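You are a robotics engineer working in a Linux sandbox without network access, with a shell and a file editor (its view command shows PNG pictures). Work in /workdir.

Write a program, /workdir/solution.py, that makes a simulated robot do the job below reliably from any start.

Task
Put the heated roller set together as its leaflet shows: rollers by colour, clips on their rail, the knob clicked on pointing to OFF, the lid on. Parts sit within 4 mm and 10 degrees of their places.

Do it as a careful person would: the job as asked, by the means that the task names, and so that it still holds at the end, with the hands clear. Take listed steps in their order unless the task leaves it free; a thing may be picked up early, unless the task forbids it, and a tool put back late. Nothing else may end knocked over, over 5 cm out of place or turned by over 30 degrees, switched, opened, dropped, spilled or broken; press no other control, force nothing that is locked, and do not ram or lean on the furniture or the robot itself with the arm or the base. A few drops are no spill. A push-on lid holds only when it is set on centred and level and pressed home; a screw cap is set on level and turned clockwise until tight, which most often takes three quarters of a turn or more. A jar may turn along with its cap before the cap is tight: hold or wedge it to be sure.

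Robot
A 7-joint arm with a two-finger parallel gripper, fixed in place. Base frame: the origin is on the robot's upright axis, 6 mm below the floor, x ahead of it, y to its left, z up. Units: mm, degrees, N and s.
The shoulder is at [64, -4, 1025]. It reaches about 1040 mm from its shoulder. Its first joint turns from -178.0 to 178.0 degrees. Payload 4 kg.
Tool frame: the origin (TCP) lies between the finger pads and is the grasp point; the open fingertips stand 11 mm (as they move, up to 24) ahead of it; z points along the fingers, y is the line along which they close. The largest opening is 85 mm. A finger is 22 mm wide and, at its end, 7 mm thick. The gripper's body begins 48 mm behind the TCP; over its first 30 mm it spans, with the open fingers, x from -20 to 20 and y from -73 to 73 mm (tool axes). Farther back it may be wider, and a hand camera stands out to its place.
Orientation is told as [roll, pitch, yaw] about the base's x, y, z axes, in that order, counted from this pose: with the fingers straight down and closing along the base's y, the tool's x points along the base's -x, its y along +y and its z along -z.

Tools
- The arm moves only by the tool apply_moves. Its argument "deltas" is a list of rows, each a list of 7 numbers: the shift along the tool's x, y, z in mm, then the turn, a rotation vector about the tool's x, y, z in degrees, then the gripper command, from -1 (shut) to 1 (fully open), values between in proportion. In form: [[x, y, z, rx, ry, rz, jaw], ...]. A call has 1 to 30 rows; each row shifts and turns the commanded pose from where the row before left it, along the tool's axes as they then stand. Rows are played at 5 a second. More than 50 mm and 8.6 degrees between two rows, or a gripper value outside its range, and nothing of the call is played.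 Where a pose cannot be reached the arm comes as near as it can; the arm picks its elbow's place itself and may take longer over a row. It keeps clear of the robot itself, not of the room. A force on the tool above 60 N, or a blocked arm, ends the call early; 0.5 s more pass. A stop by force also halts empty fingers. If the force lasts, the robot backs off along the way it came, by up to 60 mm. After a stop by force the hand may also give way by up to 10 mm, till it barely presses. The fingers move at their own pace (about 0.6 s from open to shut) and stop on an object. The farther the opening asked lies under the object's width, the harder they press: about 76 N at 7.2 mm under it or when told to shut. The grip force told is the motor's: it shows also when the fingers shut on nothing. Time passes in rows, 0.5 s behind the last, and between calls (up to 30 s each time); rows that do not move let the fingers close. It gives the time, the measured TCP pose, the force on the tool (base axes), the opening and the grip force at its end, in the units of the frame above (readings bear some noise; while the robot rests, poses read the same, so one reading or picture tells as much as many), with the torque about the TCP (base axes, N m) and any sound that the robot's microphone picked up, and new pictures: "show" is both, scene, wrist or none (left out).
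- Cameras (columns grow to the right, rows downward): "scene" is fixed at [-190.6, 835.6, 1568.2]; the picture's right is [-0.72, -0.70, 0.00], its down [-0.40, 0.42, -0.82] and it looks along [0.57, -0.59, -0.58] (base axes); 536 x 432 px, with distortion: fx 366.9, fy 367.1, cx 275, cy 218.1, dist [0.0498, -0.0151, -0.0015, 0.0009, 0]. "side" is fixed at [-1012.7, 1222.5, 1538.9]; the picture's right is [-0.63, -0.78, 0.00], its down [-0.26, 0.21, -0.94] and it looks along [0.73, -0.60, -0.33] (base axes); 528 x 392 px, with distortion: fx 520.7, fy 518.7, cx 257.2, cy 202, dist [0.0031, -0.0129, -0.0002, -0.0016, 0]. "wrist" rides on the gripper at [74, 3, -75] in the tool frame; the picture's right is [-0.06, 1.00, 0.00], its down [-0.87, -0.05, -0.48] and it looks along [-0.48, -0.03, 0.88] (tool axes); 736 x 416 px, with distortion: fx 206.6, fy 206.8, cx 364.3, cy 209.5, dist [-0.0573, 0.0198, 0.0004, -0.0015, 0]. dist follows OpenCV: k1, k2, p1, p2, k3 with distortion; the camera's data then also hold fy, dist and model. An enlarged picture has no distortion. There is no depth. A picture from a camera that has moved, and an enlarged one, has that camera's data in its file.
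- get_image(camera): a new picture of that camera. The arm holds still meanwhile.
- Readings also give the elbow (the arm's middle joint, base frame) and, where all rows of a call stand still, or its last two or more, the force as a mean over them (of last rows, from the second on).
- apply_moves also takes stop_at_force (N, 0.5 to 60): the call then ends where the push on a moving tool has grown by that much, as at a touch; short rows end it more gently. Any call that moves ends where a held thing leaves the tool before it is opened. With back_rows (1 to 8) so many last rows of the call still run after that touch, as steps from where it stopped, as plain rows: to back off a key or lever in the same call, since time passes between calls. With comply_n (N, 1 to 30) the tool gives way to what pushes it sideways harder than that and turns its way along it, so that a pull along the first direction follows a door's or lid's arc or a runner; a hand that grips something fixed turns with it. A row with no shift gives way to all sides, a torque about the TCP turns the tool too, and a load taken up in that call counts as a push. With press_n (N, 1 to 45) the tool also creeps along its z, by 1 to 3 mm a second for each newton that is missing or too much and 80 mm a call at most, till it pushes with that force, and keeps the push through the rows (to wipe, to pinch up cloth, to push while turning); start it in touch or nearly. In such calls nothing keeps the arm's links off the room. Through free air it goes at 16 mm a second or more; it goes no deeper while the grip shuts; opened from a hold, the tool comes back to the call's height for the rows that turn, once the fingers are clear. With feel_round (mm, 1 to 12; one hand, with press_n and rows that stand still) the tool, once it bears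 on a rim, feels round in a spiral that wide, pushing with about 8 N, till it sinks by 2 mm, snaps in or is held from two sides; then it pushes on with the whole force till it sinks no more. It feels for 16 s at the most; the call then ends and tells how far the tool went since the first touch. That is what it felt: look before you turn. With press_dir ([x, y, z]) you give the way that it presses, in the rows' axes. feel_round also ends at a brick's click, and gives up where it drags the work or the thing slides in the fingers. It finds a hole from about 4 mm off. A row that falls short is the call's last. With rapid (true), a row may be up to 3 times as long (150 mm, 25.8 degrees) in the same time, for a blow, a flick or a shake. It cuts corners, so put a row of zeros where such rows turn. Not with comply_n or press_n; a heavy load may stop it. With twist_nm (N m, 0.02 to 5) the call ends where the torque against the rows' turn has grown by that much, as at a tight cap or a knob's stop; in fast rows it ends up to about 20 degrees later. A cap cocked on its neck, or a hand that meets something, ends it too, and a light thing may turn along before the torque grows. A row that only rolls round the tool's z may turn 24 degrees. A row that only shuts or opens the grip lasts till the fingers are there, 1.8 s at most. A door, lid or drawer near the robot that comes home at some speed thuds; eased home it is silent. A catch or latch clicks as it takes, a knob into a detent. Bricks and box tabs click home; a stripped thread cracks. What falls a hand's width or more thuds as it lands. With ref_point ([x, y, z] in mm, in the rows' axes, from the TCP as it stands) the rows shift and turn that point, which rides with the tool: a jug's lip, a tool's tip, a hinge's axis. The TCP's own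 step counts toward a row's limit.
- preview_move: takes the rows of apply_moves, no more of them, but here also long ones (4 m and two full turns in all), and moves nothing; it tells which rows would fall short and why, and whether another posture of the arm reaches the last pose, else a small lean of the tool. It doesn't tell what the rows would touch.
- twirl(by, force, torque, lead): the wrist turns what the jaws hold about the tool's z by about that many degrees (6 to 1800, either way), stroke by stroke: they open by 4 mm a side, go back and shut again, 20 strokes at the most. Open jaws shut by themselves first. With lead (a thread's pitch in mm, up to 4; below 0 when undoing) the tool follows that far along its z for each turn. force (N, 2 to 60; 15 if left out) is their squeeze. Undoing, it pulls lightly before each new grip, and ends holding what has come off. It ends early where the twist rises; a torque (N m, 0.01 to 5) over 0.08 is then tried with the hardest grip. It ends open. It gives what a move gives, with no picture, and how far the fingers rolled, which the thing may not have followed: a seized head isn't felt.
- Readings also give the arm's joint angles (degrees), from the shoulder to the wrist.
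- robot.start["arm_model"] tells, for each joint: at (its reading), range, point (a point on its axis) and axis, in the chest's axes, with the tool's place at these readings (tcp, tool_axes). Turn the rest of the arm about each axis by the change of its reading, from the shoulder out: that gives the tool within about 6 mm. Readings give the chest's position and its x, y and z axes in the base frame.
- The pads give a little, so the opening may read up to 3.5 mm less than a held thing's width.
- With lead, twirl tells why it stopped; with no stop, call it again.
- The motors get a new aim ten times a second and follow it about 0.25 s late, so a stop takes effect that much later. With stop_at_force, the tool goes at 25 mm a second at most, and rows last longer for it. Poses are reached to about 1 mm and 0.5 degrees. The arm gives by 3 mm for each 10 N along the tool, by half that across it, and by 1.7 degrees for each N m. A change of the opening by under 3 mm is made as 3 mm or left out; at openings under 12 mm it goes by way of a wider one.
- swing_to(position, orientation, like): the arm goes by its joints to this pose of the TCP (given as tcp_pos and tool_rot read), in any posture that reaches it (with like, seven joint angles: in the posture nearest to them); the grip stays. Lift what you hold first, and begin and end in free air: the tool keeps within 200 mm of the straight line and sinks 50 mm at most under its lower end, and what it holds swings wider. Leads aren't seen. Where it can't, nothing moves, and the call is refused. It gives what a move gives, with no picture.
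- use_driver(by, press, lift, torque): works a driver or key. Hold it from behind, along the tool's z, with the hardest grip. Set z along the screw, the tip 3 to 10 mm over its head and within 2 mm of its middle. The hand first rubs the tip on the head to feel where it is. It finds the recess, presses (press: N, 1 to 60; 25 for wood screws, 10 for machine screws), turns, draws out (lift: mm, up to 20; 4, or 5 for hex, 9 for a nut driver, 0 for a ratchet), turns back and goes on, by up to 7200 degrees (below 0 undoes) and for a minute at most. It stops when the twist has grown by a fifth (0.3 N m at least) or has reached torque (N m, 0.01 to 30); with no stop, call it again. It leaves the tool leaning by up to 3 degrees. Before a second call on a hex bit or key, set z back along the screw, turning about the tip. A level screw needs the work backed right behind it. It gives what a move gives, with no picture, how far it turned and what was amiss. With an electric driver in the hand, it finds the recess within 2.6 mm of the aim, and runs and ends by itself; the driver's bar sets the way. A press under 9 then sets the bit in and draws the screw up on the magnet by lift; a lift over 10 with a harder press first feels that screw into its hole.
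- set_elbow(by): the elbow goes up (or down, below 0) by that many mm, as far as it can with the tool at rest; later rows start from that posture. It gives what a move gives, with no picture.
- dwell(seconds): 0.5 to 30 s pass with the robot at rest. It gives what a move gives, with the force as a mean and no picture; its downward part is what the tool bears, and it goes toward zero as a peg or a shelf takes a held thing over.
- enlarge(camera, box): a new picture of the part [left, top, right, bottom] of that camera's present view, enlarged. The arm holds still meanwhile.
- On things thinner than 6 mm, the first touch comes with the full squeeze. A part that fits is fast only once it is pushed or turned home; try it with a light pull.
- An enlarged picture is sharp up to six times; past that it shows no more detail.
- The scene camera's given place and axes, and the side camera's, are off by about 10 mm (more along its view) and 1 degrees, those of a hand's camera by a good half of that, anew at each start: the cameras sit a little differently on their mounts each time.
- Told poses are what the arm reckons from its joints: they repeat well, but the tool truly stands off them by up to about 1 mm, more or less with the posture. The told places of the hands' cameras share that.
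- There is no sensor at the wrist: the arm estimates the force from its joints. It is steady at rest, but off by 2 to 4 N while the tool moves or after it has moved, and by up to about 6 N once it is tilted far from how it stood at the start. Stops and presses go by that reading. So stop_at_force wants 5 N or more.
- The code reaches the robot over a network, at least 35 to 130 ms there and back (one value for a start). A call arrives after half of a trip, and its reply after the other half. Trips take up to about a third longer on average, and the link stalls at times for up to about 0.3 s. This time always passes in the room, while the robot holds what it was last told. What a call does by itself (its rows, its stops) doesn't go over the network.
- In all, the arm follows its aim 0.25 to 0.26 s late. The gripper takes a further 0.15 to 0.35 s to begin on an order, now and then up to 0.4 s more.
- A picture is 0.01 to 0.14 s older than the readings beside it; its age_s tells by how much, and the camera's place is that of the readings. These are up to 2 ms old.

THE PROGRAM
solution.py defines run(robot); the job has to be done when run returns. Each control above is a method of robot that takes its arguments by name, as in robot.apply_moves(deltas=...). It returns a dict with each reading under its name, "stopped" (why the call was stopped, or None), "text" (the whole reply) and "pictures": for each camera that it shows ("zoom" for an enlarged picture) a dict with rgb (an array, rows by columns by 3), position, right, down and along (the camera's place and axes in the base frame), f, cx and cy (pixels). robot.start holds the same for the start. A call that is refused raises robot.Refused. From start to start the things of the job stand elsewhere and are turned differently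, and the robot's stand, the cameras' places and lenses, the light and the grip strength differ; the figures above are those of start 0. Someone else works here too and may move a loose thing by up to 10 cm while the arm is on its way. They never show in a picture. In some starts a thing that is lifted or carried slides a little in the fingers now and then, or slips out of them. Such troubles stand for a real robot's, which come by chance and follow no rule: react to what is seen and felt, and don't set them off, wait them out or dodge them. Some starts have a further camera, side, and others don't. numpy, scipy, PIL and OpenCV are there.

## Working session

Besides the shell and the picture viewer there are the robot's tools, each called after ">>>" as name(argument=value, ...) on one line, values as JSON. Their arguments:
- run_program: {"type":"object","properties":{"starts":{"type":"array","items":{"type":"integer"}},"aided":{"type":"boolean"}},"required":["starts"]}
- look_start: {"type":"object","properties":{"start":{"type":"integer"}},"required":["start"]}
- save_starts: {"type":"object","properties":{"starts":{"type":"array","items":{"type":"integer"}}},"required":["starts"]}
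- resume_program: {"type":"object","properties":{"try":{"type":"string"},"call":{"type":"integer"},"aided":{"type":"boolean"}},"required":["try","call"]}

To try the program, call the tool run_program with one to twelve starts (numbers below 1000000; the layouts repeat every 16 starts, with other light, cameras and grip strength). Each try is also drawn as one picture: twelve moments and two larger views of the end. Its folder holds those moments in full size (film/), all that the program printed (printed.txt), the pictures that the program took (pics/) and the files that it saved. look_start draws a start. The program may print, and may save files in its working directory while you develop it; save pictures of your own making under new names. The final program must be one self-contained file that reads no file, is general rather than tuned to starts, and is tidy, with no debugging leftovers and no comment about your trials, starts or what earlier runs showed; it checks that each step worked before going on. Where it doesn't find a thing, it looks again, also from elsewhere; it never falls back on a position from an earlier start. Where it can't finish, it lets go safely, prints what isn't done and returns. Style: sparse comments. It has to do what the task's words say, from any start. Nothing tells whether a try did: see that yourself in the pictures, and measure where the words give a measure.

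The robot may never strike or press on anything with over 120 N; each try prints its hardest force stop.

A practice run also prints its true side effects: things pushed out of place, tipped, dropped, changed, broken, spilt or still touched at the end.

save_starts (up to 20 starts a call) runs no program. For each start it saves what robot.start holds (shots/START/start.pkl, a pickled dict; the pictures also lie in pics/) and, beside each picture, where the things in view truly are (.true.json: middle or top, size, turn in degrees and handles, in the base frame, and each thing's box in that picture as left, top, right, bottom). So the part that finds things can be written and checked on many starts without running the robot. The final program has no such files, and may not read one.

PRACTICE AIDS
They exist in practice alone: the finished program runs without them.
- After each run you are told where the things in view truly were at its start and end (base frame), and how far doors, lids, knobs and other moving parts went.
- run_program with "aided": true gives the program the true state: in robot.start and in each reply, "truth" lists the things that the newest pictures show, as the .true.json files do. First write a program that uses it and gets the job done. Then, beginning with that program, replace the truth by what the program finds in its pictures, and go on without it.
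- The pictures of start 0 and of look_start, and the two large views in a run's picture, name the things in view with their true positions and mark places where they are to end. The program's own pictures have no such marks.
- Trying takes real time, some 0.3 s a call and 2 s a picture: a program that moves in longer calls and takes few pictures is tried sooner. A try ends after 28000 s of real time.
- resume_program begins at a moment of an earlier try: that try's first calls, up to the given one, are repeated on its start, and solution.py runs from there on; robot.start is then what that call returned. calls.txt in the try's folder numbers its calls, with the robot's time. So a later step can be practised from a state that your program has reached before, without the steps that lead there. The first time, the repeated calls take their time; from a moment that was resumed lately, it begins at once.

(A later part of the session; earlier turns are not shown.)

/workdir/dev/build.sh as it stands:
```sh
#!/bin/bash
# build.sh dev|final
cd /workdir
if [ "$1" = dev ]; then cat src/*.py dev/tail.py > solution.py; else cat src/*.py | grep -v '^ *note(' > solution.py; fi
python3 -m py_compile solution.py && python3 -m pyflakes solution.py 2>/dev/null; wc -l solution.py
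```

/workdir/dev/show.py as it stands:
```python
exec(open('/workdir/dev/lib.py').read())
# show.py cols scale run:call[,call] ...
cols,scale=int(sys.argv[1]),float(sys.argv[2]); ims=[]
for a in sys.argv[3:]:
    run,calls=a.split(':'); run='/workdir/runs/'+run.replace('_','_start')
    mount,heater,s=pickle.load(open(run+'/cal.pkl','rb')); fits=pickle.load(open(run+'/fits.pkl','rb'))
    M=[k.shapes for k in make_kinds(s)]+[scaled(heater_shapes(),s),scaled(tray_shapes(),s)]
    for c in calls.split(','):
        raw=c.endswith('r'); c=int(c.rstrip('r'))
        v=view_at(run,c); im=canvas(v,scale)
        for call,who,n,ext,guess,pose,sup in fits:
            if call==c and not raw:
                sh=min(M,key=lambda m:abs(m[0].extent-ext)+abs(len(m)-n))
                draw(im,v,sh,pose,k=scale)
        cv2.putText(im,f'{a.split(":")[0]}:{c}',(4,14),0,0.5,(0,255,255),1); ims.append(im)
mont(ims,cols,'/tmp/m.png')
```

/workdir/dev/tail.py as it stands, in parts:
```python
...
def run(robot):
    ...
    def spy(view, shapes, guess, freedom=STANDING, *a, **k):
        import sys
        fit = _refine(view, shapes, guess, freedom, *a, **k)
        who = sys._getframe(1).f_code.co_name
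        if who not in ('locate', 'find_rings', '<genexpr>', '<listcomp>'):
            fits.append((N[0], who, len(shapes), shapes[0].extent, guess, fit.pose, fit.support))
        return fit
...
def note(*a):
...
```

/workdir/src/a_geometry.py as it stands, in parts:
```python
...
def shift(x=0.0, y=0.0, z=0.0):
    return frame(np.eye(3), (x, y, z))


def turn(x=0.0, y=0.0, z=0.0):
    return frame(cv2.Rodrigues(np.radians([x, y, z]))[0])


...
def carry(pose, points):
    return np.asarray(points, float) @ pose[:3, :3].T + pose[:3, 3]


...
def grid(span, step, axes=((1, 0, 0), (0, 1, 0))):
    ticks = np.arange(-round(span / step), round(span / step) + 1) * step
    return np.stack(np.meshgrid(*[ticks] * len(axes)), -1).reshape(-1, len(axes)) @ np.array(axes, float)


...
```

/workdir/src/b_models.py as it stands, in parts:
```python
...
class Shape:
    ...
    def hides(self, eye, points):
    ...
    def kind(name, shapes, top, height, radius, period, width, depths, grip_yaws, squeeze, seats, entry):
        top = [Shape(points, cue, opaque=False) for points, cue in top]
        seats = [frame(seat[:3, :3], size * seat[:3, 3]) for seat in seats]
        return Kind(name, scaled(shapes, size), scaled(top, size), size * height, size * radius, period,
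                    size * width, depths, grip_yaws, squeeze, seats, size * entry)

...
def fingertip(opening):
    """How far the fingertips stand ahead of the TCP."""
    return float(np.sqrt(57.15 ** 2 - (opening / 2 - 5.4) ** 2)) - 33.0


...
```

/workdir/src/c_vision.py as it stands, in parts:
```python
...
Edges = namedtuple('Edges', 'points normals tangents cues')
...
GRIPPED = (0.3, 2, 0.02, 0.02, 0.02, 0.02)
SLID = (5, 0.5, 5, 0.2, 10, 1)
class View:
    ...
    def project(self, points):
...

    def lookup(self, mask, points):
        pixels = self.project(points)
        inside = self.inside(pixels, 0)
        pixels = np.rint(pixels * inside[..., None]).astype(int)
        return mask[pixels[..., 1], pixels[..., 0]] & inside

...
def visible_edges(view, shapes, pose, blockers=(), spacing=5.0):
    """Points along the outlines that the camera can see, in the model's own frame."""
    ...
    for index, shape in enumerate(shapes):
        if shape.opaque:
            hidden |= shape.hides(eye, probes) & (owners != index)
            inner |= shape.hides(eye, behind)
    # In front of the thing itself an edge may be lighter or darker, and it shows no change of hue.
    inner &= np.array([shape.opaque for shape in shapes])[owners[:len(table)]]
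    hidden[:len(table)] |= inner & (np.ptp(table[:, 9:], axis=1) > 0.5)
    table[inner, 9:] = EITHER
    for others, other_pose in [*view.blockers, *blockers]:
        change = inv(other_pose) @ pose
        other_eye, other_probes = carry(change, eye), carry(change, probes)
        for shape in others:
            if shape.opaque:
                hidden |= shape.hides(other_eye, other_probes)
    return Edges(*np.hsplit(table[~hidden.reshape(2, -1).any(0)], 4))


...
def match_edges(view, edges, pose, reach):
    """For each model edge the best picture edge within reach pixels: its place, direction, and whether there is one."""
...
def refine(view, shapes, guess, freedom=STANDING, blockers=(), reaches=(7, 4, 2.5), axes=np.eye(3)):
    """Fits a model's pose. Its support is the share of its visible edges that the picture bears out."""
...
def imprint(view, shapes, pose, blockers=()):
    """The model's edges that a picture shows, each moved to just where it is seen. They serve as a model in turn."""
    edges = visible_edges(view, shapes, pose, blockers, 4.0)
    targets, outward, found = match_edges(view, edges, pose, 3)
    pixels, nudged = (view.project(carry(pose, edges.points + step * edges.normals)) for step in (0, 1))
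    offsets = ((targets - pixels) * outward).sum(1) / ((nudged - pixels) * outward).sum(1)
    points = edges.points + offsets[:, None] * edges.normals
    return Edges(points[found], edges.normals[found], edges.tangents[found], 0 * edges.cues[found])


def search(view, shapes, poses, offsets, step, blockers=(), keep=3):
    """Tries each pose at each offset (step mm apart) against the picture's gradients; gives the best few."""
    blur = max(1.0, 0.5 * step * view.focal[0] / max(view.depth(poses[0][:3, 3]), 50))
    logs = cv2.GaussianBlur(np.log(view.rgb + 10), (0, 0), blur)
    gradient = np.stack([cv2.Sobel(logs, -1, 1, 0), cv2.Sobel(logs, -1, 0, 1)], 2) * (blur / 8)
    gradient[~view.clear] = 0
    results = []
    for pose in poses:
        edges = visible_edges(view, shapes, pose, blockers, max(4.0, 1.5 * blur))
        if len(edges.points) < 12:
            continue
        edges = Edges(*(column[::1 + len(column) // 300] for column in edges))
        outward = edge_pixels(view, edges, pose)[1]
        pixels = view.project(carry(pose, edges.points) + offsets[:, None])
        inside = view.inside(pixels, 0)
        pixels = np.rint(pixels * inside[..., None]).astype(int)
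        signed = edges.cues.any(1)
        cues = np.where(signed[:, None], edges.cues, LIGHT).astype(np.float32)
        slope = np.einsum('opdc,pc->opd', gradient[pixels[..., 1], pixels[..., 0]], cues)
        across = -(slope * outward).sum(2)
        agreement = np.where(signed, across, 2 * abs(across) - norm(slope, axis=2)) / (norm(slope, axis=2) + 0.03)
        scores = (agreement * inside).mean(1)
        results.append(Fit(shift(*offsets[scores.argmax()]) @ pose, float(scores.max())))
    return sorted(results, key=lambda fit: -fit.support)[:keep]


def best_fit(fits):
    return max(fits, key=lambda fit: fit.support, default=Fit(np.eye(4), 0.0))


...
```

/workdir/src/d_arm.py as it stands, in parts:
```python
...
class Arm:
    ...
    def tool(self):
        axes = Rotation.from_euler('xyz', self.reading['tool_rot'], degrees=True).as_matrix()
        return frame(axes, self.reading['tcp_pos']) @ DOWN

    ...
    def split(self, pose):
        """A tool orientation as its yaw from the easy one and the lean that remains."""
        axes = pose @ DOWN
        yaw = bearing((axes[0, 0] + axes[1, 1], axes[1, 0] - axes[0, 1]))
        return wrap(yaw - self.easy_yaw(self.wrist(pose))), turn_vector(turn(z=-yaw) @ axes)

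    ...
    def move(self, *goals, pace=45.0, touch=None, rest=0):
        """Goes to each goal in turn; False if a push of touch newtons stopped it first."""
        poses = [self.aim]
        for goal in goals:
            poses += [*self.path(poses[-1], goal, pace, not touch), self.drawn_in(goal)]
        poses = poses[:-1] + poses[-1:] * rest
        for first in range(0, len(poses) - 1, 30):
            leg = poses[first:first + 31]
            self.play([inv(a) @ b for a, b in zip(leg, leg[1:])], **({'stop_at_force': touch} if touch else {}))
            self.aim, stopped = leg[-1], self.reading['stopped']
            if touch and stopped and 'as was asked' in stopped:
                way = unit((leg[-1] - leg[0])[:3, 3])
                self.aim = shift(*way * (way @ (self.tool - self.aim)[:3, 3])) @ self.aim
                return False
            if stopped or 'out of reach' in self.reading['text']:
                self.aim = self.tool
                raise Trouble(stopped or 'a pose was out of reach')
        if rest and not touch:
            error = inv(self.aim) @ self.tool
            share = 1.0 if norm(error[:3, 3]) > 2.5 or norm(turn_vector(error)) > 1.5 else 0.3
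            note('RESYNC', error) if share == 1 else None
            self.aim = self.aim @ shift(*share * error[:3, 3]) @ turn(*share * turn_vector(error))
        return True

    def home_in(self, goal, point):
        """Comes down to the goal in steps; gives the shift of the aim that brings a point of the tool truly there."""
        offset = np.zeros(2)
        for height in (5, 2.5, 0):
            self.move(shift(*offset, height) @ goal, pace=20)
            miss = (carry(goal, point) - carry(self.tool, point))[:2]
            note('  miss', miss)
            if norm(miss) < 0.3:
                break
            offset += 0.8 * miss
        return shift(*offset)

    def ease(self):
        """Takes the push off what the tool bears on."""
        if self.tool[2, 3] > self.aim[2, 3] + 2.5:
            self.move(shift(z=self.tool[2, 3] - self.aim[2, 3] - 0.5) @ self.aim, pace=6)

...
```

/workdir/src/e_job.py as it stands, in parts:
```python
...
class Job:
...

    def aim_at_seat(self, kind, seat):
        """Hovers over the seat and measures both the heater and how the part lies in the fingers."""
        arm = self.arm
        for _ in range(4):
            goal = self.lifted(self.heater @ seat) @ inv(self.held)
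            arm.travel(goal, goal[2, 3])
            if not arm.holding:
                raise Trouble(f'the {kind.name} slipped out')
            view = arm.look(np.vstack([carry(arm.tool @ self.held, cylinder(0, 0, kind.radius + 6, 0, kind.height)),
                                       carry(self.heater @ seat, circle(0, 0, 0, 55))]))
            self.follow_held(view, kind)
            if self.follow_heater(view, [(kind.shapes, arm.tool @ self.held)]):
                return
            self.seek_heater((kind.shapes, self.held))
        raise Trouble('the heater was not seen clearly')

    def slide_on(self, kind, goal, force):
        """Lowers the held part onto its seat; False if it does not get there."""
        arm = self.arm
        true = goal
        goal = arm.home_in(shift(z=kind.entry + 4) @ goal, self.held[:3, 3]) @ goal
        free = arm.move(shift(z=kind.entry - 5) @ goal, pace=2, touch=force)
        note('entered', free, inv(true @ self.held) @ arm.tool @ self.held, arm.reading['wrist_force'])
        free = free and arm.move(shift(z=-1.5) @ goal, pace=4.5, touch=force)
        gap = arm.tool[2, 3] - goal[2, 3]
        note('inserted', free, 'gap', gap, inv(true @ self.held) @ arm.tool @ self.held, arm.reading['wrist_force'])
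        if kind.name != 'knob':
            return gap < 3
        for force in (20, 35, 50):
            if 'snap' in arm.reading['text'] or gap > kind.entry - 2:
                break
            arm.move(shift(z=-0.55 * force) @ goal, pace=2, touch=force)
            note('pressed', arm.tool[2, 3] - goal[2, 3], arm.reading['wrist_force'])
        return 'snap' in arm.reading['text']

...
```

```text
  File "solution.py", line 1061, in place
    self.aim_at_seat(kind, seat)
    ~~~~~~~~~~~~~~~~^^^^^^^^^^^^
  File "solution.py", line 1033, in aim_at_seat
    self.follow_held(view, kind)
    ~~~~~~~~~~~~~~~~^^^^^^^^^^^^
  File "solution.py", line 1013, in follow_held
    still = best = refine(view, self.marks, tool @ self.held, (0.05,) * 6, (), (2.5,))
                   ~~~~~~^^^^^^^^^^^^^^^^^^^^^^^^^^^^^^^^^^^^^^^^^^^^^^^^^^^^^^^^^^^^^
  File "solution.py", line 1169, in spy
    fits.append((N[0], who, len(shapes), shapes[0].extent, guess, fit.pose, fit.support))
                                         ^^^^^^^^^^^^^^^^
AttributeError: 'numpy.ndarray' object has no attribute 'extent'

start 14: the program crashed; ended at 67 s after 27 calls; force stops 0; side effects: hr large2 is still touched; picture: runs/009_start14/film.png
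truly, at the start (base frame, mm): roller heater middle [266.0, 416.0, 711.0], turned -39.0 degrees; large hair roller middle [519.0, 326.0, 700.0], turned 51.0 degrees; large hair roller middle [547.0, 159.0, 700.0], turned -125.0 degrees; large hair roller middle [521.0, 254.0, 700.0], turned 134.0 degrees; large hair roller middle [458.0, 353.0, 700.0], turned -90.0 degrees; medium hair roller middle [410.0, 251.0, 700.0], turned 51.0 degrees; medium hair roller middle [616.0, 266.0, 700.0], turned -3.0 degrees; medium hair roller middle [481.0, 290.0, 700.0], turned -17.0 degrees; medium hair roller middle [504.0, 197.0, 700.0], turned -64.0 degrees; small hair roller middle [557.0, 295.0, 700.0], turned -69.0 degrees; small hair roller middle [455.0, 215.0, 700.0], turned 159.0 degrees; small hair roller middle [436.0, 287.0, 700.0], turned -77.0 degrees; small hair roller middle [553.0, 218.0, 700.0], turned -136.0 degrees; roller clip middle [365.0, 159.0, 691.0], turned 153.0 degrees; roller clip middle [400.0, 139.0, 691.0], turned 149.0 degrees; roller clip middle [445.0, 143.0, 691.0], turned 148.0 degrees
truly, at the end (base frame, mm): roller heater middle [266.0, 416.0, 711.0], turned -39.0 degrees; large hair roller middle [519.0, 326.0, 700.0], turned 51.0 degrees; large hair roller middle [547.0, 159.0, 700.0], turned -125.0 degrees; large hair roller middle [253.0, 519.0, 804.0], turned -39.0 degrees; large hair roller middle [458.0, 353.0, 700.0], turned -90.0 degrees; medium hair roller middle [410.0, 251.0, 700.0], turned 51.0 degrees; medium hair roller middle [616.0, 266.0, 700.0], turned -3.0 degrees; medium hair roller middle [481.0, 290.0, 700.0], turned -17.0 degrees; medium hair roller middle [504.0, 197.0, 700.0], turned -64.0 degrees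; small hair roller middle [557.0, 295.0, 700.0], turned -69.0 degrees; small hair roller middle [455.0, 215.0, 700.0], turned 159.0 degrees; small hair roller middle [436.0, 287.0, 700.0], turned -77.0 degrees; small hair roller middle [553.0, 218.0, 700.0], turned -136.0 degrees; roller clip middle [365.0, 159.0, 691.0], turned 153.0 degrees; roller clip middle [400.0, 139.0, 691.0], turned 149.0 degrees; roller clip middle [445.0, 143.0, 691.0], turned 148.0 degrees
Traceback (most recent call last):
  File "solution.py", line 1180, in run
    _run(Tap())
    ~~~~^^^^^^^
  File "solution.py", line 1124, in run
    job.assemble()
    ~~~~~~~~~~~~^^
  File "solution.py", line 1118, in assemble
    self.fit_all(kind)
    ~~~~~~~~~~~~^^^^^^
  File "solution.py", line 1103, in fit_all
    self.place(kind, plan)
    ~~~~~~~~~~^^^^^^^^^^^^
  File "solution.py", line 1061, in place
    self.aim_at_seat(kind, seat)
    ~~~~~~~~~~~~~~~~^^^^^^^^^^^^
  File "solution.py", line 1033, in aim_at_seat
    self.follow_held(view, kind)
    ~~~~~~~~~~~~~~~~^^^^^^^^^^^^
  File "solution.py", line 1013, in follow_held
    still = best = refine(view, self.marks, tool @ self.held, (0.05,) * 6, (), (2.5,))
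                   ~~~~~~^^^^^^^^^^^^^^^^^^^^^^^^^^^^^^^^^^^^^^^^^^^^^^^^^^^^^^^^^^^^^
  File "solution.py", line 1169, in spy
    fits.append((N[0], who, len(shapes), shapes[0].extent, guess, fit.pose, fit.support))
                                         ^^^^^^^^^^^^^^^^
AttributeError: 'numpy.ndarray' object has no attribute 'extent'

start 15: the program crashed; ended at 62 s after 26 calls; force stops 0; side effects: hr large0 is still touched; picture: runs/009_start15/film.png
truly, at the start (base frame, mm): roller heater middle [441.0, 507.0, 737.0], turned -64.0 degrees; large hair roller middle [686.0, 303.0, 726.0], turned -133.0 degrees; large hair roller middle [615.0, 179.0, 726.0], turned -113.0 degrees; large hair roller middle [617.0, 246.0, 726.0], turned 65.0 degrees; large hair roller middle [650.0, 360.0, 726.0], turned 67.0 degrees; medium hair roller middle [524.0, 303.0, 726.0], turned -82.0 degrees; medium hair roller middle [710.0, 196.0, 726.0], turned 95.0 degrees; medium hair roller middle [623.0, 293.0, 726.0], turned 12.0 degrees; medium hair roller middle [565.0, 216.0, 726.0], turned 77.0 degrees; small hair roller middle [712.0, 246.0, 726.0], turned -137.0 degrees; small hair roller middle [565.0, 275.0, 726.0], turned -51.0 degrees; small hair roller middle [583.0, 323.0, 726.0], turned 57.0 degrees; small hair roller middle [663.0, 182.0, 726.0], turned 35.0 degrees; roller clip middle [446.0, 252.0, 718.0], turned 118.0 degrees; roller clip middle [452.0, 212.0, 716.0], turned 122.0 degrees; roller clip middle [471.0, 172.0, 716.0], turned 103.0 degrees
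truly, at the end (base frame, mm): roller heater middle [441.0, 507.0, 737.0], turned -64.0 degrees; large hair roller middle [474.0, 612.0, 834.0], turned -64.0 degrees; large hair roller middle [615.0, 179.0, 726.0], turned -113.0 degrees; large hair roller middle [617.0, 246.0, 726.0], turned 65.0 degrees; large hair roller middle [650.0, 360.0, 726.0], turned 67.0 degrees; medium hair roller middle [524.0, 303.0, 726.0], turned -82.0 degrees; medium hair roller middle [710.0, 196.0, 726.0], turned 95.0 degrees; medium hair roller middle [623.0, 293.0, 726.0], turned 12.0 degrees; medium hair roller middle [565.0, 216.0, 726.0], turned 77.0 degrees; small hair roller middle [712.0, 246.0, 726.0], turned -137.0 degrees; small hair roller middle [565.0, 275.0, 726.0], turned -51.0 degrees; small hair roller middle [583.0, 323.0, 726.0], turned 57.0 degrees; small hair roller middle [663.0, 182.0, 726.0], turned 35.0 degrees; roller clip middle [446.0, 252.0, 718.0], turned 118.0 degrees; roller clip middle [452.0, 212.0, 716.0], turned 122.0 degrees; roller clip middle [471.0, 172.0, 716.0], turned 103.0 degrees
Traceback (most recent call last):
  File "solution.py", line 1180, in run
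    _run(Tap())
    ~~~~^^^^^^^
  File "solution.py", line 1124, in run
    job.assemble()
    ~~~~~~~~~~~~^^
  File "solution.py", line 1118, in assemble
    self.fit_all(kind)
    ~~~~~~~~~~~~^^^^^^
  File "solution.py", line 1103, in fit_all
    self.place(kind, plan)
    ~~~~~~~~~~^^^^^^^^^^^^
  File "solution.py", line 1061, in place
    self.aim_at_seat(kind, seat)
    ~~~~~~~~~~~~~~~~^^^^^^^^^^^^
  File "solution.py", line 1033, in aim_at_seat
    self.follow_held(view, kind)
    ~~~~~~~~~~~~~~~~^^^^^^^^^^^^
  File "solution.py", line 1013, in follow_held
    still = best = refine(view, self.marks, tool @ self.held, (0.05,) * 6, (), (2.5,))
                   ~~~~~~^^^^^^^^^^^^^^^^^^^^^^^^^^^^^^^^^^^^^^^^^^^^^^^^^^^^^^^^^^^^^
  File "solution.py", line 1169, in spy
    fits.append((N[0], who, len(shapes), shapes[0].extent, guess, fit.pose, fit.support))
                                         ^^^^^^^^^^^^^^^^
AttributeError: 'numpy.ndarray' object has no attribute 'extent'

start 17: the program crashed; ended at 63 s after 26 calls; force stops 0; side effects: hr large0 is still touched; picture: runs/009_start17/film.png
truly, at the start (base frame, mm): roller heater middle [306.0, 455.0, 721.0], turned -48.0 degrees; large hair roller middle [574.0, 325.0, 709.0], turned -116.0 degrees; large hair roller middle [536.0, 161.0, 709.0], turned -94.0 degrees; large hair roller middle [534.0, 224.0, 709.0], turned 96.0 degrees; large hair roller middle [546.0, 387.0, 709.0], turned 94.0 degrees; medium hair roller middle [438.0, 288.0, 709.0], turned -45.0 degrees; medium hair roller middle [611.0, 222.0, 709.0], turned -37.0 degrees; medium hair roller middle [527.0, 297.0, 709.0], turned 92.0 degrees; medium hair roller middle [479.0, 211.0, 709.0], turned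 79.0 degrees; small hair roller middle [588.0, 286.0, 709.0], turned 39.0 degrees; small hair roller middle [453.0, 249.0, 709.0], turned 18.0 degrees; small hair roller middle [502.0, 327.0, 709.0], turned 157.0 degrees; small hair roller middle [572.0, 182.0, 709.0], turned 11.0 degrees; roller clip middle [357.0, 255.0, 702.0], turned 119.0 degrees; roller clip middle [368.0, 214.0, 700.0], turned 114.0 degrees; roller clip middle [412.0, 185.0, 700.0], turned 109.0 degrees
truly, at the end (base frame, mm): roller heater middle [306.0, 455.0, 721.0], turned -48.0 degrees; large hair roller middle [308.0, 561.0, 815.0], turned 133.0 degrees; large hair roller middle [536.0, 161.0, 709.0], turned -94.0 degrees; large hair roller middle [534.0, 224.0, 709.0], turned 96.0 degrees; large hair roller middle [546.0, 387.0, 709.0], turned 94.0 degrees; medium hair roller middle [438.0, 288.0, 709.0], turned -45.0 degrees; medium hair roller middle [611.0, 222.0, 709.0], turned -37.0 degrees; medium hair roller middle [527.0, 297.0, 709.0], turned 92.0 degrees; medium hair roller middle [479.0, 211.0, 709.0], turned 79.0 degrees; small hair roller middle [588.0, 286.0, 709.0], turned 39.0 degrees; small hair roller middle [453.0, 249.0, 709.0], turned 18.0 degrees; small hair roller middle [502.0, 327.0, 709.0], turned 157.0 degrees; small hair roller middle [572.0, 182.0, 709.0], turned 11.0 degrees; roller clip middle [357.0, 255.0, 702.0], turned 119.0 degrees; roller clip middle [368.0, 214.0, 700.0], turned 114.0 degrees; roller clip middle [412.0, 185.0, 700.0], turned 109.0 degrees
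Traceback (most recent call last):
  File "solution.py", line 1180, in run
    _run(Tap())
    ~~~~^^^^^^^
  File "solution.py", line 1124, in run
    job.assemble()
    ~~~~~~~~~~~~^^
  File "solution.py", line 1118, in assemble
    self.fit_all(kind)
    ~~~~~~~~~~~~^^^^^^
  File "solution.py", line 1103, in fit_all
    self.place(kind, plan)
    ~~~~~~~~~~^^^^^^^^^^^^
  File "solution.py", line 1061, in place
    self.aim_at_seat(kind, seat)
    ~~~~~~~~~~~~~~~~^^^^^^^^^^^^
  File "solution.py", line 1033, in aim_at_seat
    self.follow_held(view, kind)
    ~~~~~~~~~~~~~~~~^^^^^^^^^^^^
  File "solution.py", line 1013, in follow_held
    still = best = refine(view, self.marks, tool @ self.held, (0.05,) * 6, (), (2.5,))
                   ~~~~~~^^^^^^^^^^^^^^^^^^^^^^^^^^^^^^^^^^^^^^^^^^^^^^^^^^^^^^^^^^^^^
  File "solution.py", line 1169, in spy
    fits.append((N[0], who, len(shapes), shapes[0].extent, guess, fit.pose, fit.support))
                                         ^^^^^^^^^^^^^^^^
AttributeError: 'numpy.ndarray' object has no attribute 'extent'

start 18: the program crashed; ended at 61 s after 26 calls; force stops 0; side effects: hr large3 is still touched; picture: runs/009_start18/film.png
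truly, at the start (base frame, mm): roller heater middle [279.0, 438.0, 698.0], turned -56.0 degrees; large hair roller middle [502.0, 332.0, 687.0], turned -78.0 degrees; large hair roller middle [455.0, 186.0, 687.0], turned -122.0 degrees; large hair roller middle [500.0, 238.0, 687.0], turned -58.0 degrees; large hair roller middle [467.0, 386.0, 687.0], turned 96.0 degrees; medium hair roller middle [369.0, 307.0, 687.0], turned 168.0 degrees; medium hair roller middle [563.0, 244.0, 687.0], turned -105.0 degrees; medium hair roller middle [474.0, 279.0, 687.0], turned -101.0 degrees; medium hair roller middle [445.0, 236.0, 687.0], turned -5.0 degrees; small hair roller middle [524.0, 274.0, 687.0], turned -142.0 degrees; small hair roller middle [411.0, 249.0, 687.0], turned 108.0 degrees; small hair roller middle [449.0, 349.0, 687.0], turned 9.0 degrees; small hair roller middle [543.0, 201.0, 687.0], turned -172.0 degrees; roller clip middle [307.0, 246.0, 677.0], turned 122.0 degrees; roller clip middle [334.0, 224.0, 679.0], turned 124.0 degrees; roller clip middle [351.0, 169.0, 677.0], turned 128.0 degrees
truly, at the end (base frame, mm): roller heater middle [279.0, 438.0, 698.0], turned -56.0 degrees; large hair roller middle [502.0, 332.0, 687.0], turned -78.0 degrees; large hair roller middle [455.0, 186.0, 687.0], turned -122.0 degrees; large hair roller middle [500.0, 238.0, 687.0], turned -58.0 degrees; large hair roller middle [296.0, 540.0, 789.0], turned 125.0 degrees; medium hair roller middle [369.0, 307.0, 687.0], turned 168.0 degrees; medium hair roller middle [563.0, 244.0, 687.0], turned -105.0 degrees; medium hair roller middle [474.0, 279.0, 687.0], turned -101.0 degrees; medium hair roller middle [445.0, 236.0, 687.0], turned -5.0 degrees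; small hair roller middle [524.0, 274.0, 687.0], turned -142.0 degrees; small hair roller middle [411.0, 249.0, 687.0], turned 108.0 degrees; small hair roller middle [449.0, 349.0, 687.0], turned 9.0 degrees; small hair roller middle [543.0, 201.0, 687.0], turned -172.0 degrees; roller clip middle [307.0, 246.0, 677.0], turned 122.0 degrees; roller clip middle [334.0, 224.0, 679.0], turned 124.0 degrees; roller clip middle [351.0, 169.0, 677.0], turned 128.0 degrees
Traceback (most recent call last):
  File "solution.py", line 1180, in run
    _run(Tap())
    ~~~~^^^^^^^
  File "solution.py", line 1124, in run
    job.assemble()
    ~~~~~~~~~~~~^^
  File "solution.py", line 1118, in assemble
    self.fit_all(kind)
    ~~~~~~~~~~~~^^^^^^
  File "solution.py", line 1103, in fit_all
    self.place(kind, plan)
    ~~~~~~~~~~^^^^^^^^^^^^
  File "solution.py", line 1061, in place
    self.aim_at_seat(kind, seat)
    ~~~~~~~~~~~~~~~~^^^^^^^^^^^^
  File "solution.py", line 1033, in aim_at_seat
    self.follow_held(view, kind)
    ~~~~~~~~~~~~~~~~^^^^^^^^^^^^
  File "solution.py", line 1013, in follow_held
    still = best = refine(view, self.marks, tool @ self.held, (0.05,) * 6, (), (2.5,))
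                   ~~~~~~^^^^^^^^^^^^^^^^^^^^^^^^^^^^^^^^^^^^^^^^^^^^^^^^^^^^^^^^^^^^^
  File "solution.py", line 1169, in spy
    fits.append((N[0], who, len(shapes), shapes[0].extent, guess, fit.pose, fit.support))
                                         ^^^^^^^^^^^^^^^^
AttributeError: 'numpy.ndarray' object has no attribute 'extent'

start 19: the program crashed; ended at 62 s after 26 calls; force stops 0; side effects: hr large2 is still touched; picture: runs/009_start19/film.png
truly, at the start (base frame, mm): roller heater middle [323.0, 463.0, 723.0], turned -42.0 degrees; large hair roller middle [579.0, 401.0, 712.0], turned -116.0 degrees; large hair roller middle [584.0, 241.0, 712.0], turned -137.0 degrees; large hair roller middle [576.0, 326.0, 712.0], turned 36.0 degrees; large hair roller middle [522.0, 425.0, 712.0], turned 80.0 degrees; medium hair roller middle [443.0, 360.0, 712.0], turned 173.0 degrees; medium hair roller middle [647.0, 293.0, 712.0], turned 160.0 degrees; medium hair roller middle [532.0, 335.0, 712.0], turned -40.0 degrees; medium hair roller middle [543.0, 278.0, 712.0], turned -125.0 degrees; small hair roller middle [621.0, 363.0, 712.0], turned 116.0 degrees; small hair roller middle [470.0, 309.0, 712.0], turned -8.0 degrees; small hair roller middle [508.0, 371.0, 712.0], turned 130.0 degrees; small hair roller middle [623.0, 263.0, 712.0], turned 137.0 degrees; roller clip middle [367.0, 273.0, 703.0], turned 150.0 degrees; roller clip middle [416.0, 228.0, 703.0], turned 125.0 degrees; roller clip middle [452.0, 194.0, 703.0], turned 134.0 degrees
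truly, at the end (base frame, mm): roller heater middle [323.0, 463.0, 723.0], turned -42.0 degrees; large hair roller middle [579.0, 401.0, 712.0], turned -116.0 degrees; large hair roller middle [584.0, 241.0, 712.0], turned -137.0 degrees; large hair roller middle [315.0, 568.0, 818.0], turned -42.0 degrees; large hair roller middle [522.0, 425.0, 712.0], turned 80.0 degrees; medium hair roller middle [443.0, 360.0, 712.0], turned 173.0 degrees; medium hair roller middle [647.0, 293.0, 712.0], turned 160.0 degrees; medium hair roller middle [532.0, 335.0, 712.0], turned -40.0 degrees; medium hair roller middle [543.0, 278.0, 712.0], turned -125.0 degrees; small hair roller middle [621.0, 363.0, 712.0], turned 116.0 degrees; small hair roller middle [470.0, 309.0, 712.0], turned -8.0 degrees; small hair roller middle [508.0, 371.0, 712.0], turned 130.0 degrees; small hair roller middle [623.0, 263.0, 712.0], turned 137.0 degrees; roller clip middle [367.0, 273.0, 703.0], turned 150.0 degrees; roller clip middle [416.0, 228.0, 703.0], turned 125.0 degrees; roller clip middle [452.0, 194.0, 703.0], turned 134.0 degrees
Traceback (most recent call last):
  File "solution.py", line 1180, in run
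    _run(Tap())
    ~~~~^^^^^^^
  File "solution.py", line 1124, in run
    job.assemble()
    ~~~~~~~~~~~~^^
  File "solution.py", line 1118, in assemble
    self.fit_all(kind)
    ~~~~~~~~~~~~^^^^^^
  File "solution.py", line 1103, in fit_all
    self.place(kind, plan)
    ~~~~~~~~~~^^^^^^^^^^^^
  File "solution.py", line 1061, in place
    self.aim_at_seat(kind, seat)
    ~~~~~~~~~~~~~~~~^^^^^^^^^^^^
  File "solution.py", line 1033, in aim_at_seat
    self.follow_held(view, kind)
    ~~~~~~~~~~~~~~~~^^^^^^^^^^^^
  File "solution.py", line 1013, in follow_held
    still = best = refine(view, self.marks, tool @ self.held, (0.05,) * 6, (), (2.5,))
                   ~~~~~~^^^^^^^^^^^^^^^^^^^^^^^^^^^^^^^^^^^^^^^^^^^^^^^^^^^^^^^^^^^^^
  File "solution.py", line 1169, in spy
    fits.append((N[0], who, len(shapes), shapes[0].extent, guess, fit.pose, fit.support))
                                         ^^^^^^^^^^^^^^^^
AttributeError: 'numpy.ndarray' object has no attribute 'extent'
```

```bash
cd /workdir && sed -i "s/if who not in ('locate', 'find_rings', '<genexpr>', '<listcomp>'):/if who not in ('locate', 'find_rings', '<genexpr>', '<listcomp>') and not isinstance(shapes, Edges):/" dev/tail.py && dev/build.sh dev && rm -rf runs/009_*
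```

```text
1199 solution.py
```

>>> run_program(starts=[7], aided=true)

```text
start 7: the program ran to its end; ended at 613 s after 371 calls; force stops 0; side effects: none; picture: runs/010_start7/film.png
truly, at the start (base frame, mm): roller heater middle [285.0, 492.0, 719.0], turned -50.0 degrees; large hair roller middle [508.0, 384.0, 707.0], turned 61.0 degrees; large hair roller middle [497.0, 212.0, 707.0], turned -180.0 degrees; large hair roller middle [510.0, 302.0, 707.0], turned 62.0 degrees; large hair roller middle [457.0, 429.0, 707.0], turned -34.0 degrees; medium hair roller middle [396.0, 322.0, 707.0], turned -141.0 degrees; medium hair roller middle [573.0, 303.0, 707.0], turned 12.0 degrees; medium hair roller middle [474.0, 335.0, 707.0], turned -83.0 degrees; medium hair roller middle [468.0, 267.0, 707.0], turned -115.0 degrees; small hair roller middle [528.0, 338.0, 707.0], turned -87.0 degrees; small hair roller middle [423.0, 266.0, 707.0], turned 153.0 degrees; small hair roller middle [429.0, 368.0, 707.0], turned 58.0 degrees; small hair roller middle [558.0, 236.0, 707.0], turned -71.0 degrees; roller clip middle [314.0, 227.0, 698.0], turned 143.0 degrees; roller clip middle [352.0, 216.0, 700.0], turned 138.0 degrees; roller clip middle [382.0, 189.0, 700.0], turned 138.0 degrees
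truly, at the end (base frame, mm): roller heater middle [285.0, 492.0, 719.0], turned -50.0 degrees; large hair roller middle [292.0, 598.0, 746.0], turned 130.0 degrees; large hair roller middle [358.0, 518.0, 746.0], turned 130.0 degrees; large hair roller middle [325.0, 559.0, 746.0], turned -51.0 degrees; large hair roller middle [390.0, 479.0, 746.0], turned 129.0 degrees; medium hair roller middle [288.0, 528.0, 746.0], turned 128.0 degrees; medium hair roller middle [255.0, 568.0, 746.0], turned -51.0 degrees; medium hair roller middle [321.0, 488.0, 746.0], turned -51.0 degrees; medium hair roller middle [354.0, 448.0, 746.0], turned 130.0 degrees; small hair roller middle [289.0, 463.0, 746.0], turned -51.0 degrees; small hair roller middle [322.0, 422.0, 746.0], turned 129.0 degrees; small hair roller middle [223.0, 542.0, 746.0], turned -51.0 degrees; small hair roller middle [257.0, 502.0, 746.0], turned -51.0 degrees; roller clip middle [297.0, 401.0, 738.0], turned 129.0 degrees; roller clip middle [276.0, 426.0, 738.0], turned 129.0 degrees; roller clip middle [256.0, 450.0, 738.0], turned 129.0 degrees
```

```bash
cd /workdir && cat > dev/digest.py <<'E'
import re,sys,glob,numpy as np
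# one-paragraph digest per run folder
def num(l): return [float(x) for x in re.findall(r'-?\d+\.?\d*',l.split(']',1)[1])]
for a in sys.argv[1:]:
  for run in sorted(glob.glob(f'/workdir/runs/{a}*' if '_' not in a else '/workdir/runs/'+a.replace('_','_start')),key=lambda r:int(r.split('start')[-1].split('_')[0])):
    L=open(run+'/notes.txt').read().split('\n'); g=lambda k:[l for l in L if k in l]
    ref=np.array([num(l) for l in g('] reference')]); ih=np.array([num(l) for l in g('] in hand')]); en=np.array([num(l) for l in g('] entered')])
    try: pr=open(run+'/printed.txt').read().strip()[:150]
    except: pr=''
    print('==',run.split('/')[-1],'checks',len(g('CHECK')),g('] real')[0] if g('] real') else '','|',pr)
    if len(en): print(f'   ref x {ref[:,0].min():.1f}..{ref[:,0].max():.1f} y {ref[:,1].mean():.1f}+-{ref[:,1].std():.1f} sup>={ref[:,6].min():.2f}; still>={ih[:,6].min():.2f} gain<={(ih[:,7]-ih[:,6]).max():.2f}; entry err max {np.hypot(en[:,0],en[:,1]).max():.1f}')
    for i,l in enumerate(L):
        if 'SLID' in l: print('  ',L[i-1][:150])
        if 'TROUBLE' in l or 'inserted False' in l or 'REFUSED' in l or 'RESYNC' in l or ('heard' in l and 'snap' not in l) or 'EVENT' in l: print('  ',l[:150])
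        elif '  !' in l and 'as much as was asked' not in l and 'snap' not in l: print('  ',l[:250])
        elif 'CHECK' in l and num(l)[6]<0.5: print('  ',l[:100])
E
python3 dev/digest.py 010; grep -E 'miss|entered' runs/010_start7/notes.txt | cut -c1-80 | sed -n '1,12p;40,62p'; grep -E 'in hand' runs/010_start7/notes.txt | cut -c1-70;
```

```text
== 010_start7 checks 20 [371] real 621 cpu 67 | 
   ref x -0.4..0.2 y -0.0+-0.3 sup>=0.32; still>=0.26 gain<=0.69; entry err max 1.1
   [26] in hand <0.3 -0.1 0.0 | 0.1 -0.1 -0.0> 0.76 0.92 184 foot <0.2 -0.2 -0.0 | 0.1 -0.0 0.0>
   [73] TROUBLE the purple roller was no longer where it had been seen <455.6 429.7 772.6 | -172.0 52.4 -0.1> 41.40
   [84] in hand <0.2 0.0 0.4 | 0.0 0.2 0.1> 0.64 0.94 179 foot <-0.4 -0.1 -0.4 | -0.1 0.2 -0.1>
   [101] in hand <-0.1 0.2 -0.6 | -0.0 -0.2 0.0> 0.40 0.96 163 foot <-0.0 -0.4 0.6 | -0.2 0.1 -0.0>
   [119] in hand <-0.5 0.4 -0.2 | -0.0 -0.2 0.0> 0.38 0.96 157 foot <-0.2 -0.7 0.2 | -0.2 0.2 -0.0>
   [154] in hand <-0.5 -0.0 -0.3 | -0.0 -0.2 0.1> 0.38 0.96 162 foot <-0.3 -0.6 0.3 | -0.1 0.1 -0.1>
   [172] in hand <-0.3 0.4 0.3 | -0.0 -0.1 -0.0> 0.43 0.94 134 foot <0.1 -0.6 -0.3 | -0.1 0.0 0.0>
   [206] in hand <0.2 -0.0 0.5 | 0.0 -0.1 0.0> 0.48 0.97 141 foot <-0.1 -0.1 -0.5 | 0.0 -0.1 -0.0>
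   [223] in hand <-0.2 0.5 -0.1 | 0.0 0.0 -0.0> 0.28 0.97 122 foot <-0.2 0.5 0.1 | -0.0 0.0 0.0>
   [239] in hand <-2.0 0.0 2.4 | -0.0 -0.4 0.0> 0.65 0.82 83 foot <-0.0 2.2 -2.4 | 0.4 0.0 -0.0>
   [247] CHECK clip <1.4 0.5 -0.0 | -0.0 0.1 -0.3> 0.48
   [325] in hand <-0.5 0.1 0.4 | -0.0 -0.2 0.2> 0.60 0.80 121 foot <-0.1 0.6 -0.4 | 0.2 0.0 -0.2>
   [345] in hand <-0.7 -0.5 0.6 | -0.0 0.2 -0.0> 0.26 0.93 76 foot <-0.1 0.6 -0.8 | -0.1 -0.2 0.0>
[27]   miss [-0.52, -0.37]
[28]   miss [0.08, 0.13]
[29] entered True <0.0 -0.1 38.5 | 0.1 0.1 0.1> [0.3, 1.9, 0.1]
[44]   miss [-0.39, -0.45]
[45]   miss [0.21, 0.25]
[46]   miss [0.21, 0.15]
[47] entered True <-0.5 0.1 37.4 | -0.1 -0.0 0.0> [0.8, 1.0, 0.4]
[62]   miss [0.37, -0.27]
[63]   miss [-0.63, 0.23]
[64]   miss [1.11, 0.33]
[65] entered True <-0.7 0.2 38.4 | -0.0 0.2 0.0> [0.3, 1.2, 0.3]
[85]   miss [0.17, -0.35]
[225] entered True <-0.6 0.1 38.5 | 0.0 0.2 0.1> [0.7, 1.3, 0.1]
[240]   miss [0.47, 0.16]
[241]   miss [-0.03, -0.74]
[242]   miss [-0.63, -0.23]
[243] entered True <-0.4 0.9 12.0 | -0.0 -0.3 -0.3> [1.0, 0.7, 0.1]
[258]   miss [0.66, -0.37]
[259]   miss [-0.24, 0.63]
[260]   miss [-0.44, -0.97]
[261] entered True <-0.6 0.9 11.9 | -0.1 -0.1 0.0> [0.8, 2.3, -0.4]
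[276]   miss [0.08, 0.05]
[277] entered True <-0.3 -0.1 12.2 | -0.2 0.2 0.2> [2.7, 2.1, 0.3]
[292]   miss [0.0, 0.24]
[293] entered True <0.5 1.0 12.2 | 0.4 0.1 0.2> [0.2, 1.0, 0.6]
[308]   miss [0.31, 0.07]
[309]   miss [0.28, 0.12]
[310]   miss [-0.09, -0.33]
[311] entered True <0.1 -0.3 10.7 | 0.1 -0.1 0.3> [1.4, 0.7, 0.3]
[326]   miss [-0.29, 0.27]
[327]   miss [-0.59, 0.07]
[328]   miss [0.14, 0.11]
[329] entered True <0.4 -0.0 11.3 | 0.2 0.2 0.0> [1.0, 1.0, 0.4]
[346]   miss [0.0, 0.05]
[347] entered True <-0.0 -0.2 4.8 | -0.0 0.0 0.2> [1.0, 1.6, -0.2]
[26] in hand <0.3 -0.1 0.0 | 0.1 -0.1 -0.0> 0.76 0.92 184 foot <0.2 -0
[43] in hand <-0.1 -0.1 -0.1 | -0.0 -0.3 0.0> 0.87 0.96 187 foot <-0.3
[61] in hand <0.3 0.2 -0.1 | -0.0 -0.2 -0.1> 0.92 0.94 191 foot <0.2 -
[84] in hand <0.2 0.0 0.4 | 0.0 0.2 0.1> 0.64 0.94 179 foot <-0.4 -0.1
[101] in hand <-0.1 0.2 -0.6 | -0.0 -0.2 0.0> 0.40 0.96 163 foot <-0.0
[119] in hand <-0.5 0.4 -0.2 | -0.0 -0.2 0.0> 0.38 0.96 157 foot <-0.2
[136] in hand <-0.1 -0.1 0.1 | 0.0 0.0 -0.0> 0.93 0.93 164 foot <0.2 -
[154] in hand <-0.5 -0.0 -0.3 | -0.0 -0.2 0.1> 0.38 0.96 162 foot <-0.
[172] in hand <-0.3 0.4 0.3 | -0.0 -0.1 -0.0> 0.43 0.94 134 foot <0.1 
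[188] in hand <0.2 0.2 -0.1 | 0.1 0.0 -0.1> 0.95 0.99 130 foot <-0.3 -
[206] in hand <0.2 -0.0 0.5 | 0.0 -0.1 0.0> 0.48 0.97 141 foot <-0.1 -
[223] in hand <-0.2 0.5 -0.1 | 0.0 0.0 -0.0> 0.28 0.97 122 foot <-0.2 
[239] in hand <-2.0 0.0 2.4 | -0.0 -0.4 0.0> 0.65 0.82 83 foot <-0.0 2
[257] in hand <-1.0 0.3 1.2 | -0.0 0.6 0.1> 0.71 0.85 139 foot <-0.3 0
[275] in hand <-1.4 0.1 1.6 | -0.0 0.4 0.1> 0.77 0.86 134 foot <-0.1 1
[291] in hand <-0.0 0.0 -0.0 | -0.0 0.0 0.0> 0.97 0.97 37 foot <-0.0 0
[307] in hand <-1.0 0.2 1.1 | 0.0 0.1 0.2> 0.64 0.78 119 foot <-0.2 0.
[325] in hand <-0.5 0.1 0.4 | -0.0 -0.2 0.2> 0.60 0.80 121 foot <-0.1 
[345] in hand <-0.7 -0.5 0.6 | -0.0 0.2 -0.0> 0.26 0.93 76 foot <-0.1 
[362] in hand <0.1 0.1 -0.2 | 0.0 0.1 -0.0> 0.87 0.88 341 foot <0.1 -0
```

```bash
cd /workdir
python3 - <<'E'
p='/workdir/src/d_arm.py'; s=open(p).read()
a=s.index("    def home_in("); b=s.index("    def ease(")
s=s[:a]+s[b:]
s=s.replace("> 1.5 else 0.3","> 1.5 else 0.2")
open(p,'w').write(s)
p='/workdir/src/e_job.py'; s=open(p).read()
a=s.index("        still = best ="); b=s.index("    def aim_at_seat(")
s=s[:a]+'''        still = best = refine(view, self.marks, tool @ self.held, GRIPPED, (), (4, 2.5), tool[:3, :3])
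        pads = shift(z=fingertip(kind.width) - 5)
        poses = [tool @ pads @ turn(y=angle) @ inv(pads) @ self.held for angle in range(-24, 25, 3)]
        for guess in [still, *search(view, self.marks, poses, grid(12, 0.6, tool[:3, :3].T[::2]), 0.6)]:
            best = best_fit([best, refine(view, self.marks, guess.pose, SLID, (), (7, 4, 2.5), tool[:3, :3])])
        travel = carry(inv(tool @ self.held) @ best.pose, self.marks.points) - self.marks.points
        travel = np.quantile(abs((travel * self.marks.normals).sum(1)), 0.9)
        note('in hand', inv(pads) @ inv(tool) @ best.pose @ inv(self.held) @ pads, still.support, best.support, travel, len(self.marks.points), 'foot', inv(tool @ self.held) @ best.pose)
        slid = travel > 0.9 and best.support > max(still.support + 0.05, 0.45)
        note('SLID') if slid else None
        self.held = inv(tool) @ (best if slid else still).pose

'''+s[b:]
s=s.replace('''        true = goal
        goal = arm.home_in(shift(z=kind.entry + 4) @ goal, self.held[:3, 3]) @ goal
''','''        arm.move(shift(z=kind.entry + 6) @ goal, pace=20)
''').replace("inv(true @ self.held)","inv(goal @ self.held)")
open(p,'w').write(s)
E
dev/build.sh dev; grep -E '^\[(288|289|290|291)\]' runs/010_start7/notes.txt | cut -c1-120; python3 dev/show.py 2 1.0 010_7:288,291r,236,239r
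```

```text
1188 solution.py
[288] reference <-0.4 -0.0 -0.0 | 0.0 0.0 -0.0> 0.48
[291] in hand <-0.0 0.0 -0.0 | -0.0 0.0 0.0> 0.97 0.97 37 foot <-0.0 0.0 0.0 | -0.0 0.0 -0.0>
[291] heater <-0.1 -0.0 -0.1 | 0.0 -0.0 0.0> 0.76
```

View /tmp/m.png

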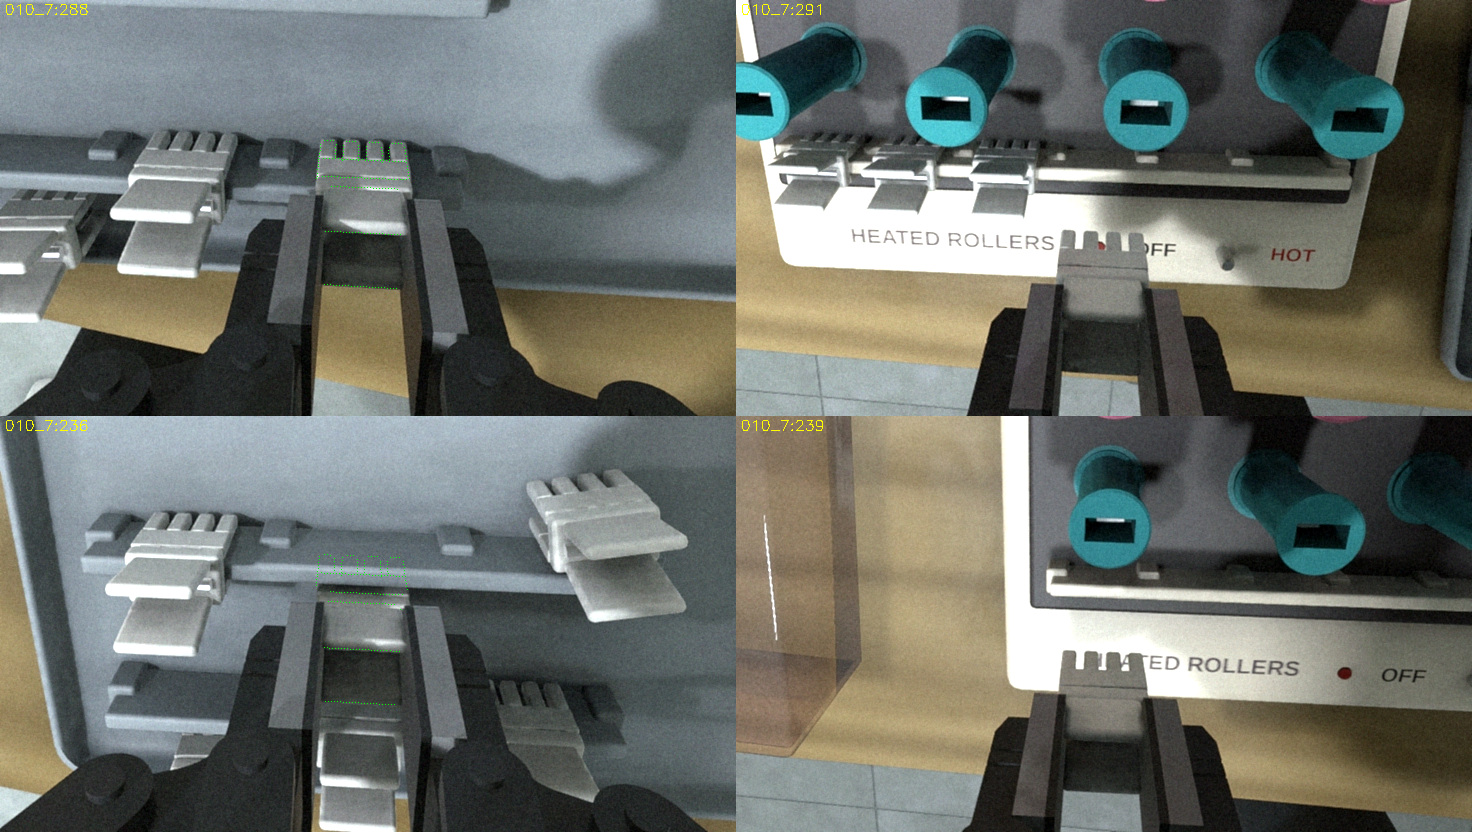

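```bash
cd /workdir && python3 - <<'E'
p='/workdir/src/c_vision.py'; s=open(p).read()
s=s.replace('''    for others, other_pose in [*view.blockers, *blockers]:
        change = inv(other_pose) @ pose
        other_eye, other_probes = carry(change, eye), carry(change, probes)
        for shape in others:
            if shape.opaque:
                hidden |= shape.hides(other_eye, other_probes)
''','''    hidden |= view.blocked(carry(pose, probes), blockers)
''')
s=s.replace('''    def lookup(self''','''    def blocked(self, points, blockers):
        hidden = np.zeros(len(points), bool)
        for shapes, pose in [*self.blockers, *blockers]:
            eye, local = carry(inv(pose), self.eye), carry(inv(pose), points)
            for shape in (s for s in shapes if s.opaque):
                hidden |= shape.hides(eye, local)
        return hidden

    def lookup(self''')
a=s.index("    edges = visible_edges(view, shapes, pose, blockers, 4.0)\n    targets, outward, found = match_edges(view, edges, pose, 3)"); b=s.index("def search(")
s=s[:a]+'''    edges = visible_edges(view, shapes, pose, (), 4.0)
    hidden = view.blocked(carry(pose, edges.points), blockers)
    targets, outward, found = match_edges(view, edges, pose, 3)
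    pixels, nudged = (view.project(carry(pose, edges.points + step * edges.normals)) for step in (0, 1))
    offsets = ((targets - pixels) * outward).sum(1) / ((nudged - pixels) * outward).sum(1)
    edges = edges._replace(points=edges.points + (offsets * ~hidden)[:, None] * edges.normals, cues=0 * edges.cues)
    return Edges(*(column[found | hidden] for column in edges))


'''+s[b:]
open(p,'w').write(s)
E
sed -i 's/gain<={(ih\[:,7\]-ih\[:,6\]).max():.2f}/gain<={(ih[:,7]-ih[:,6]).max():.2f} travel<={ih[:,8].max():.1f}/' dev/digest.py; dev/build.sh dev
```

```text
1192 solution.py
```

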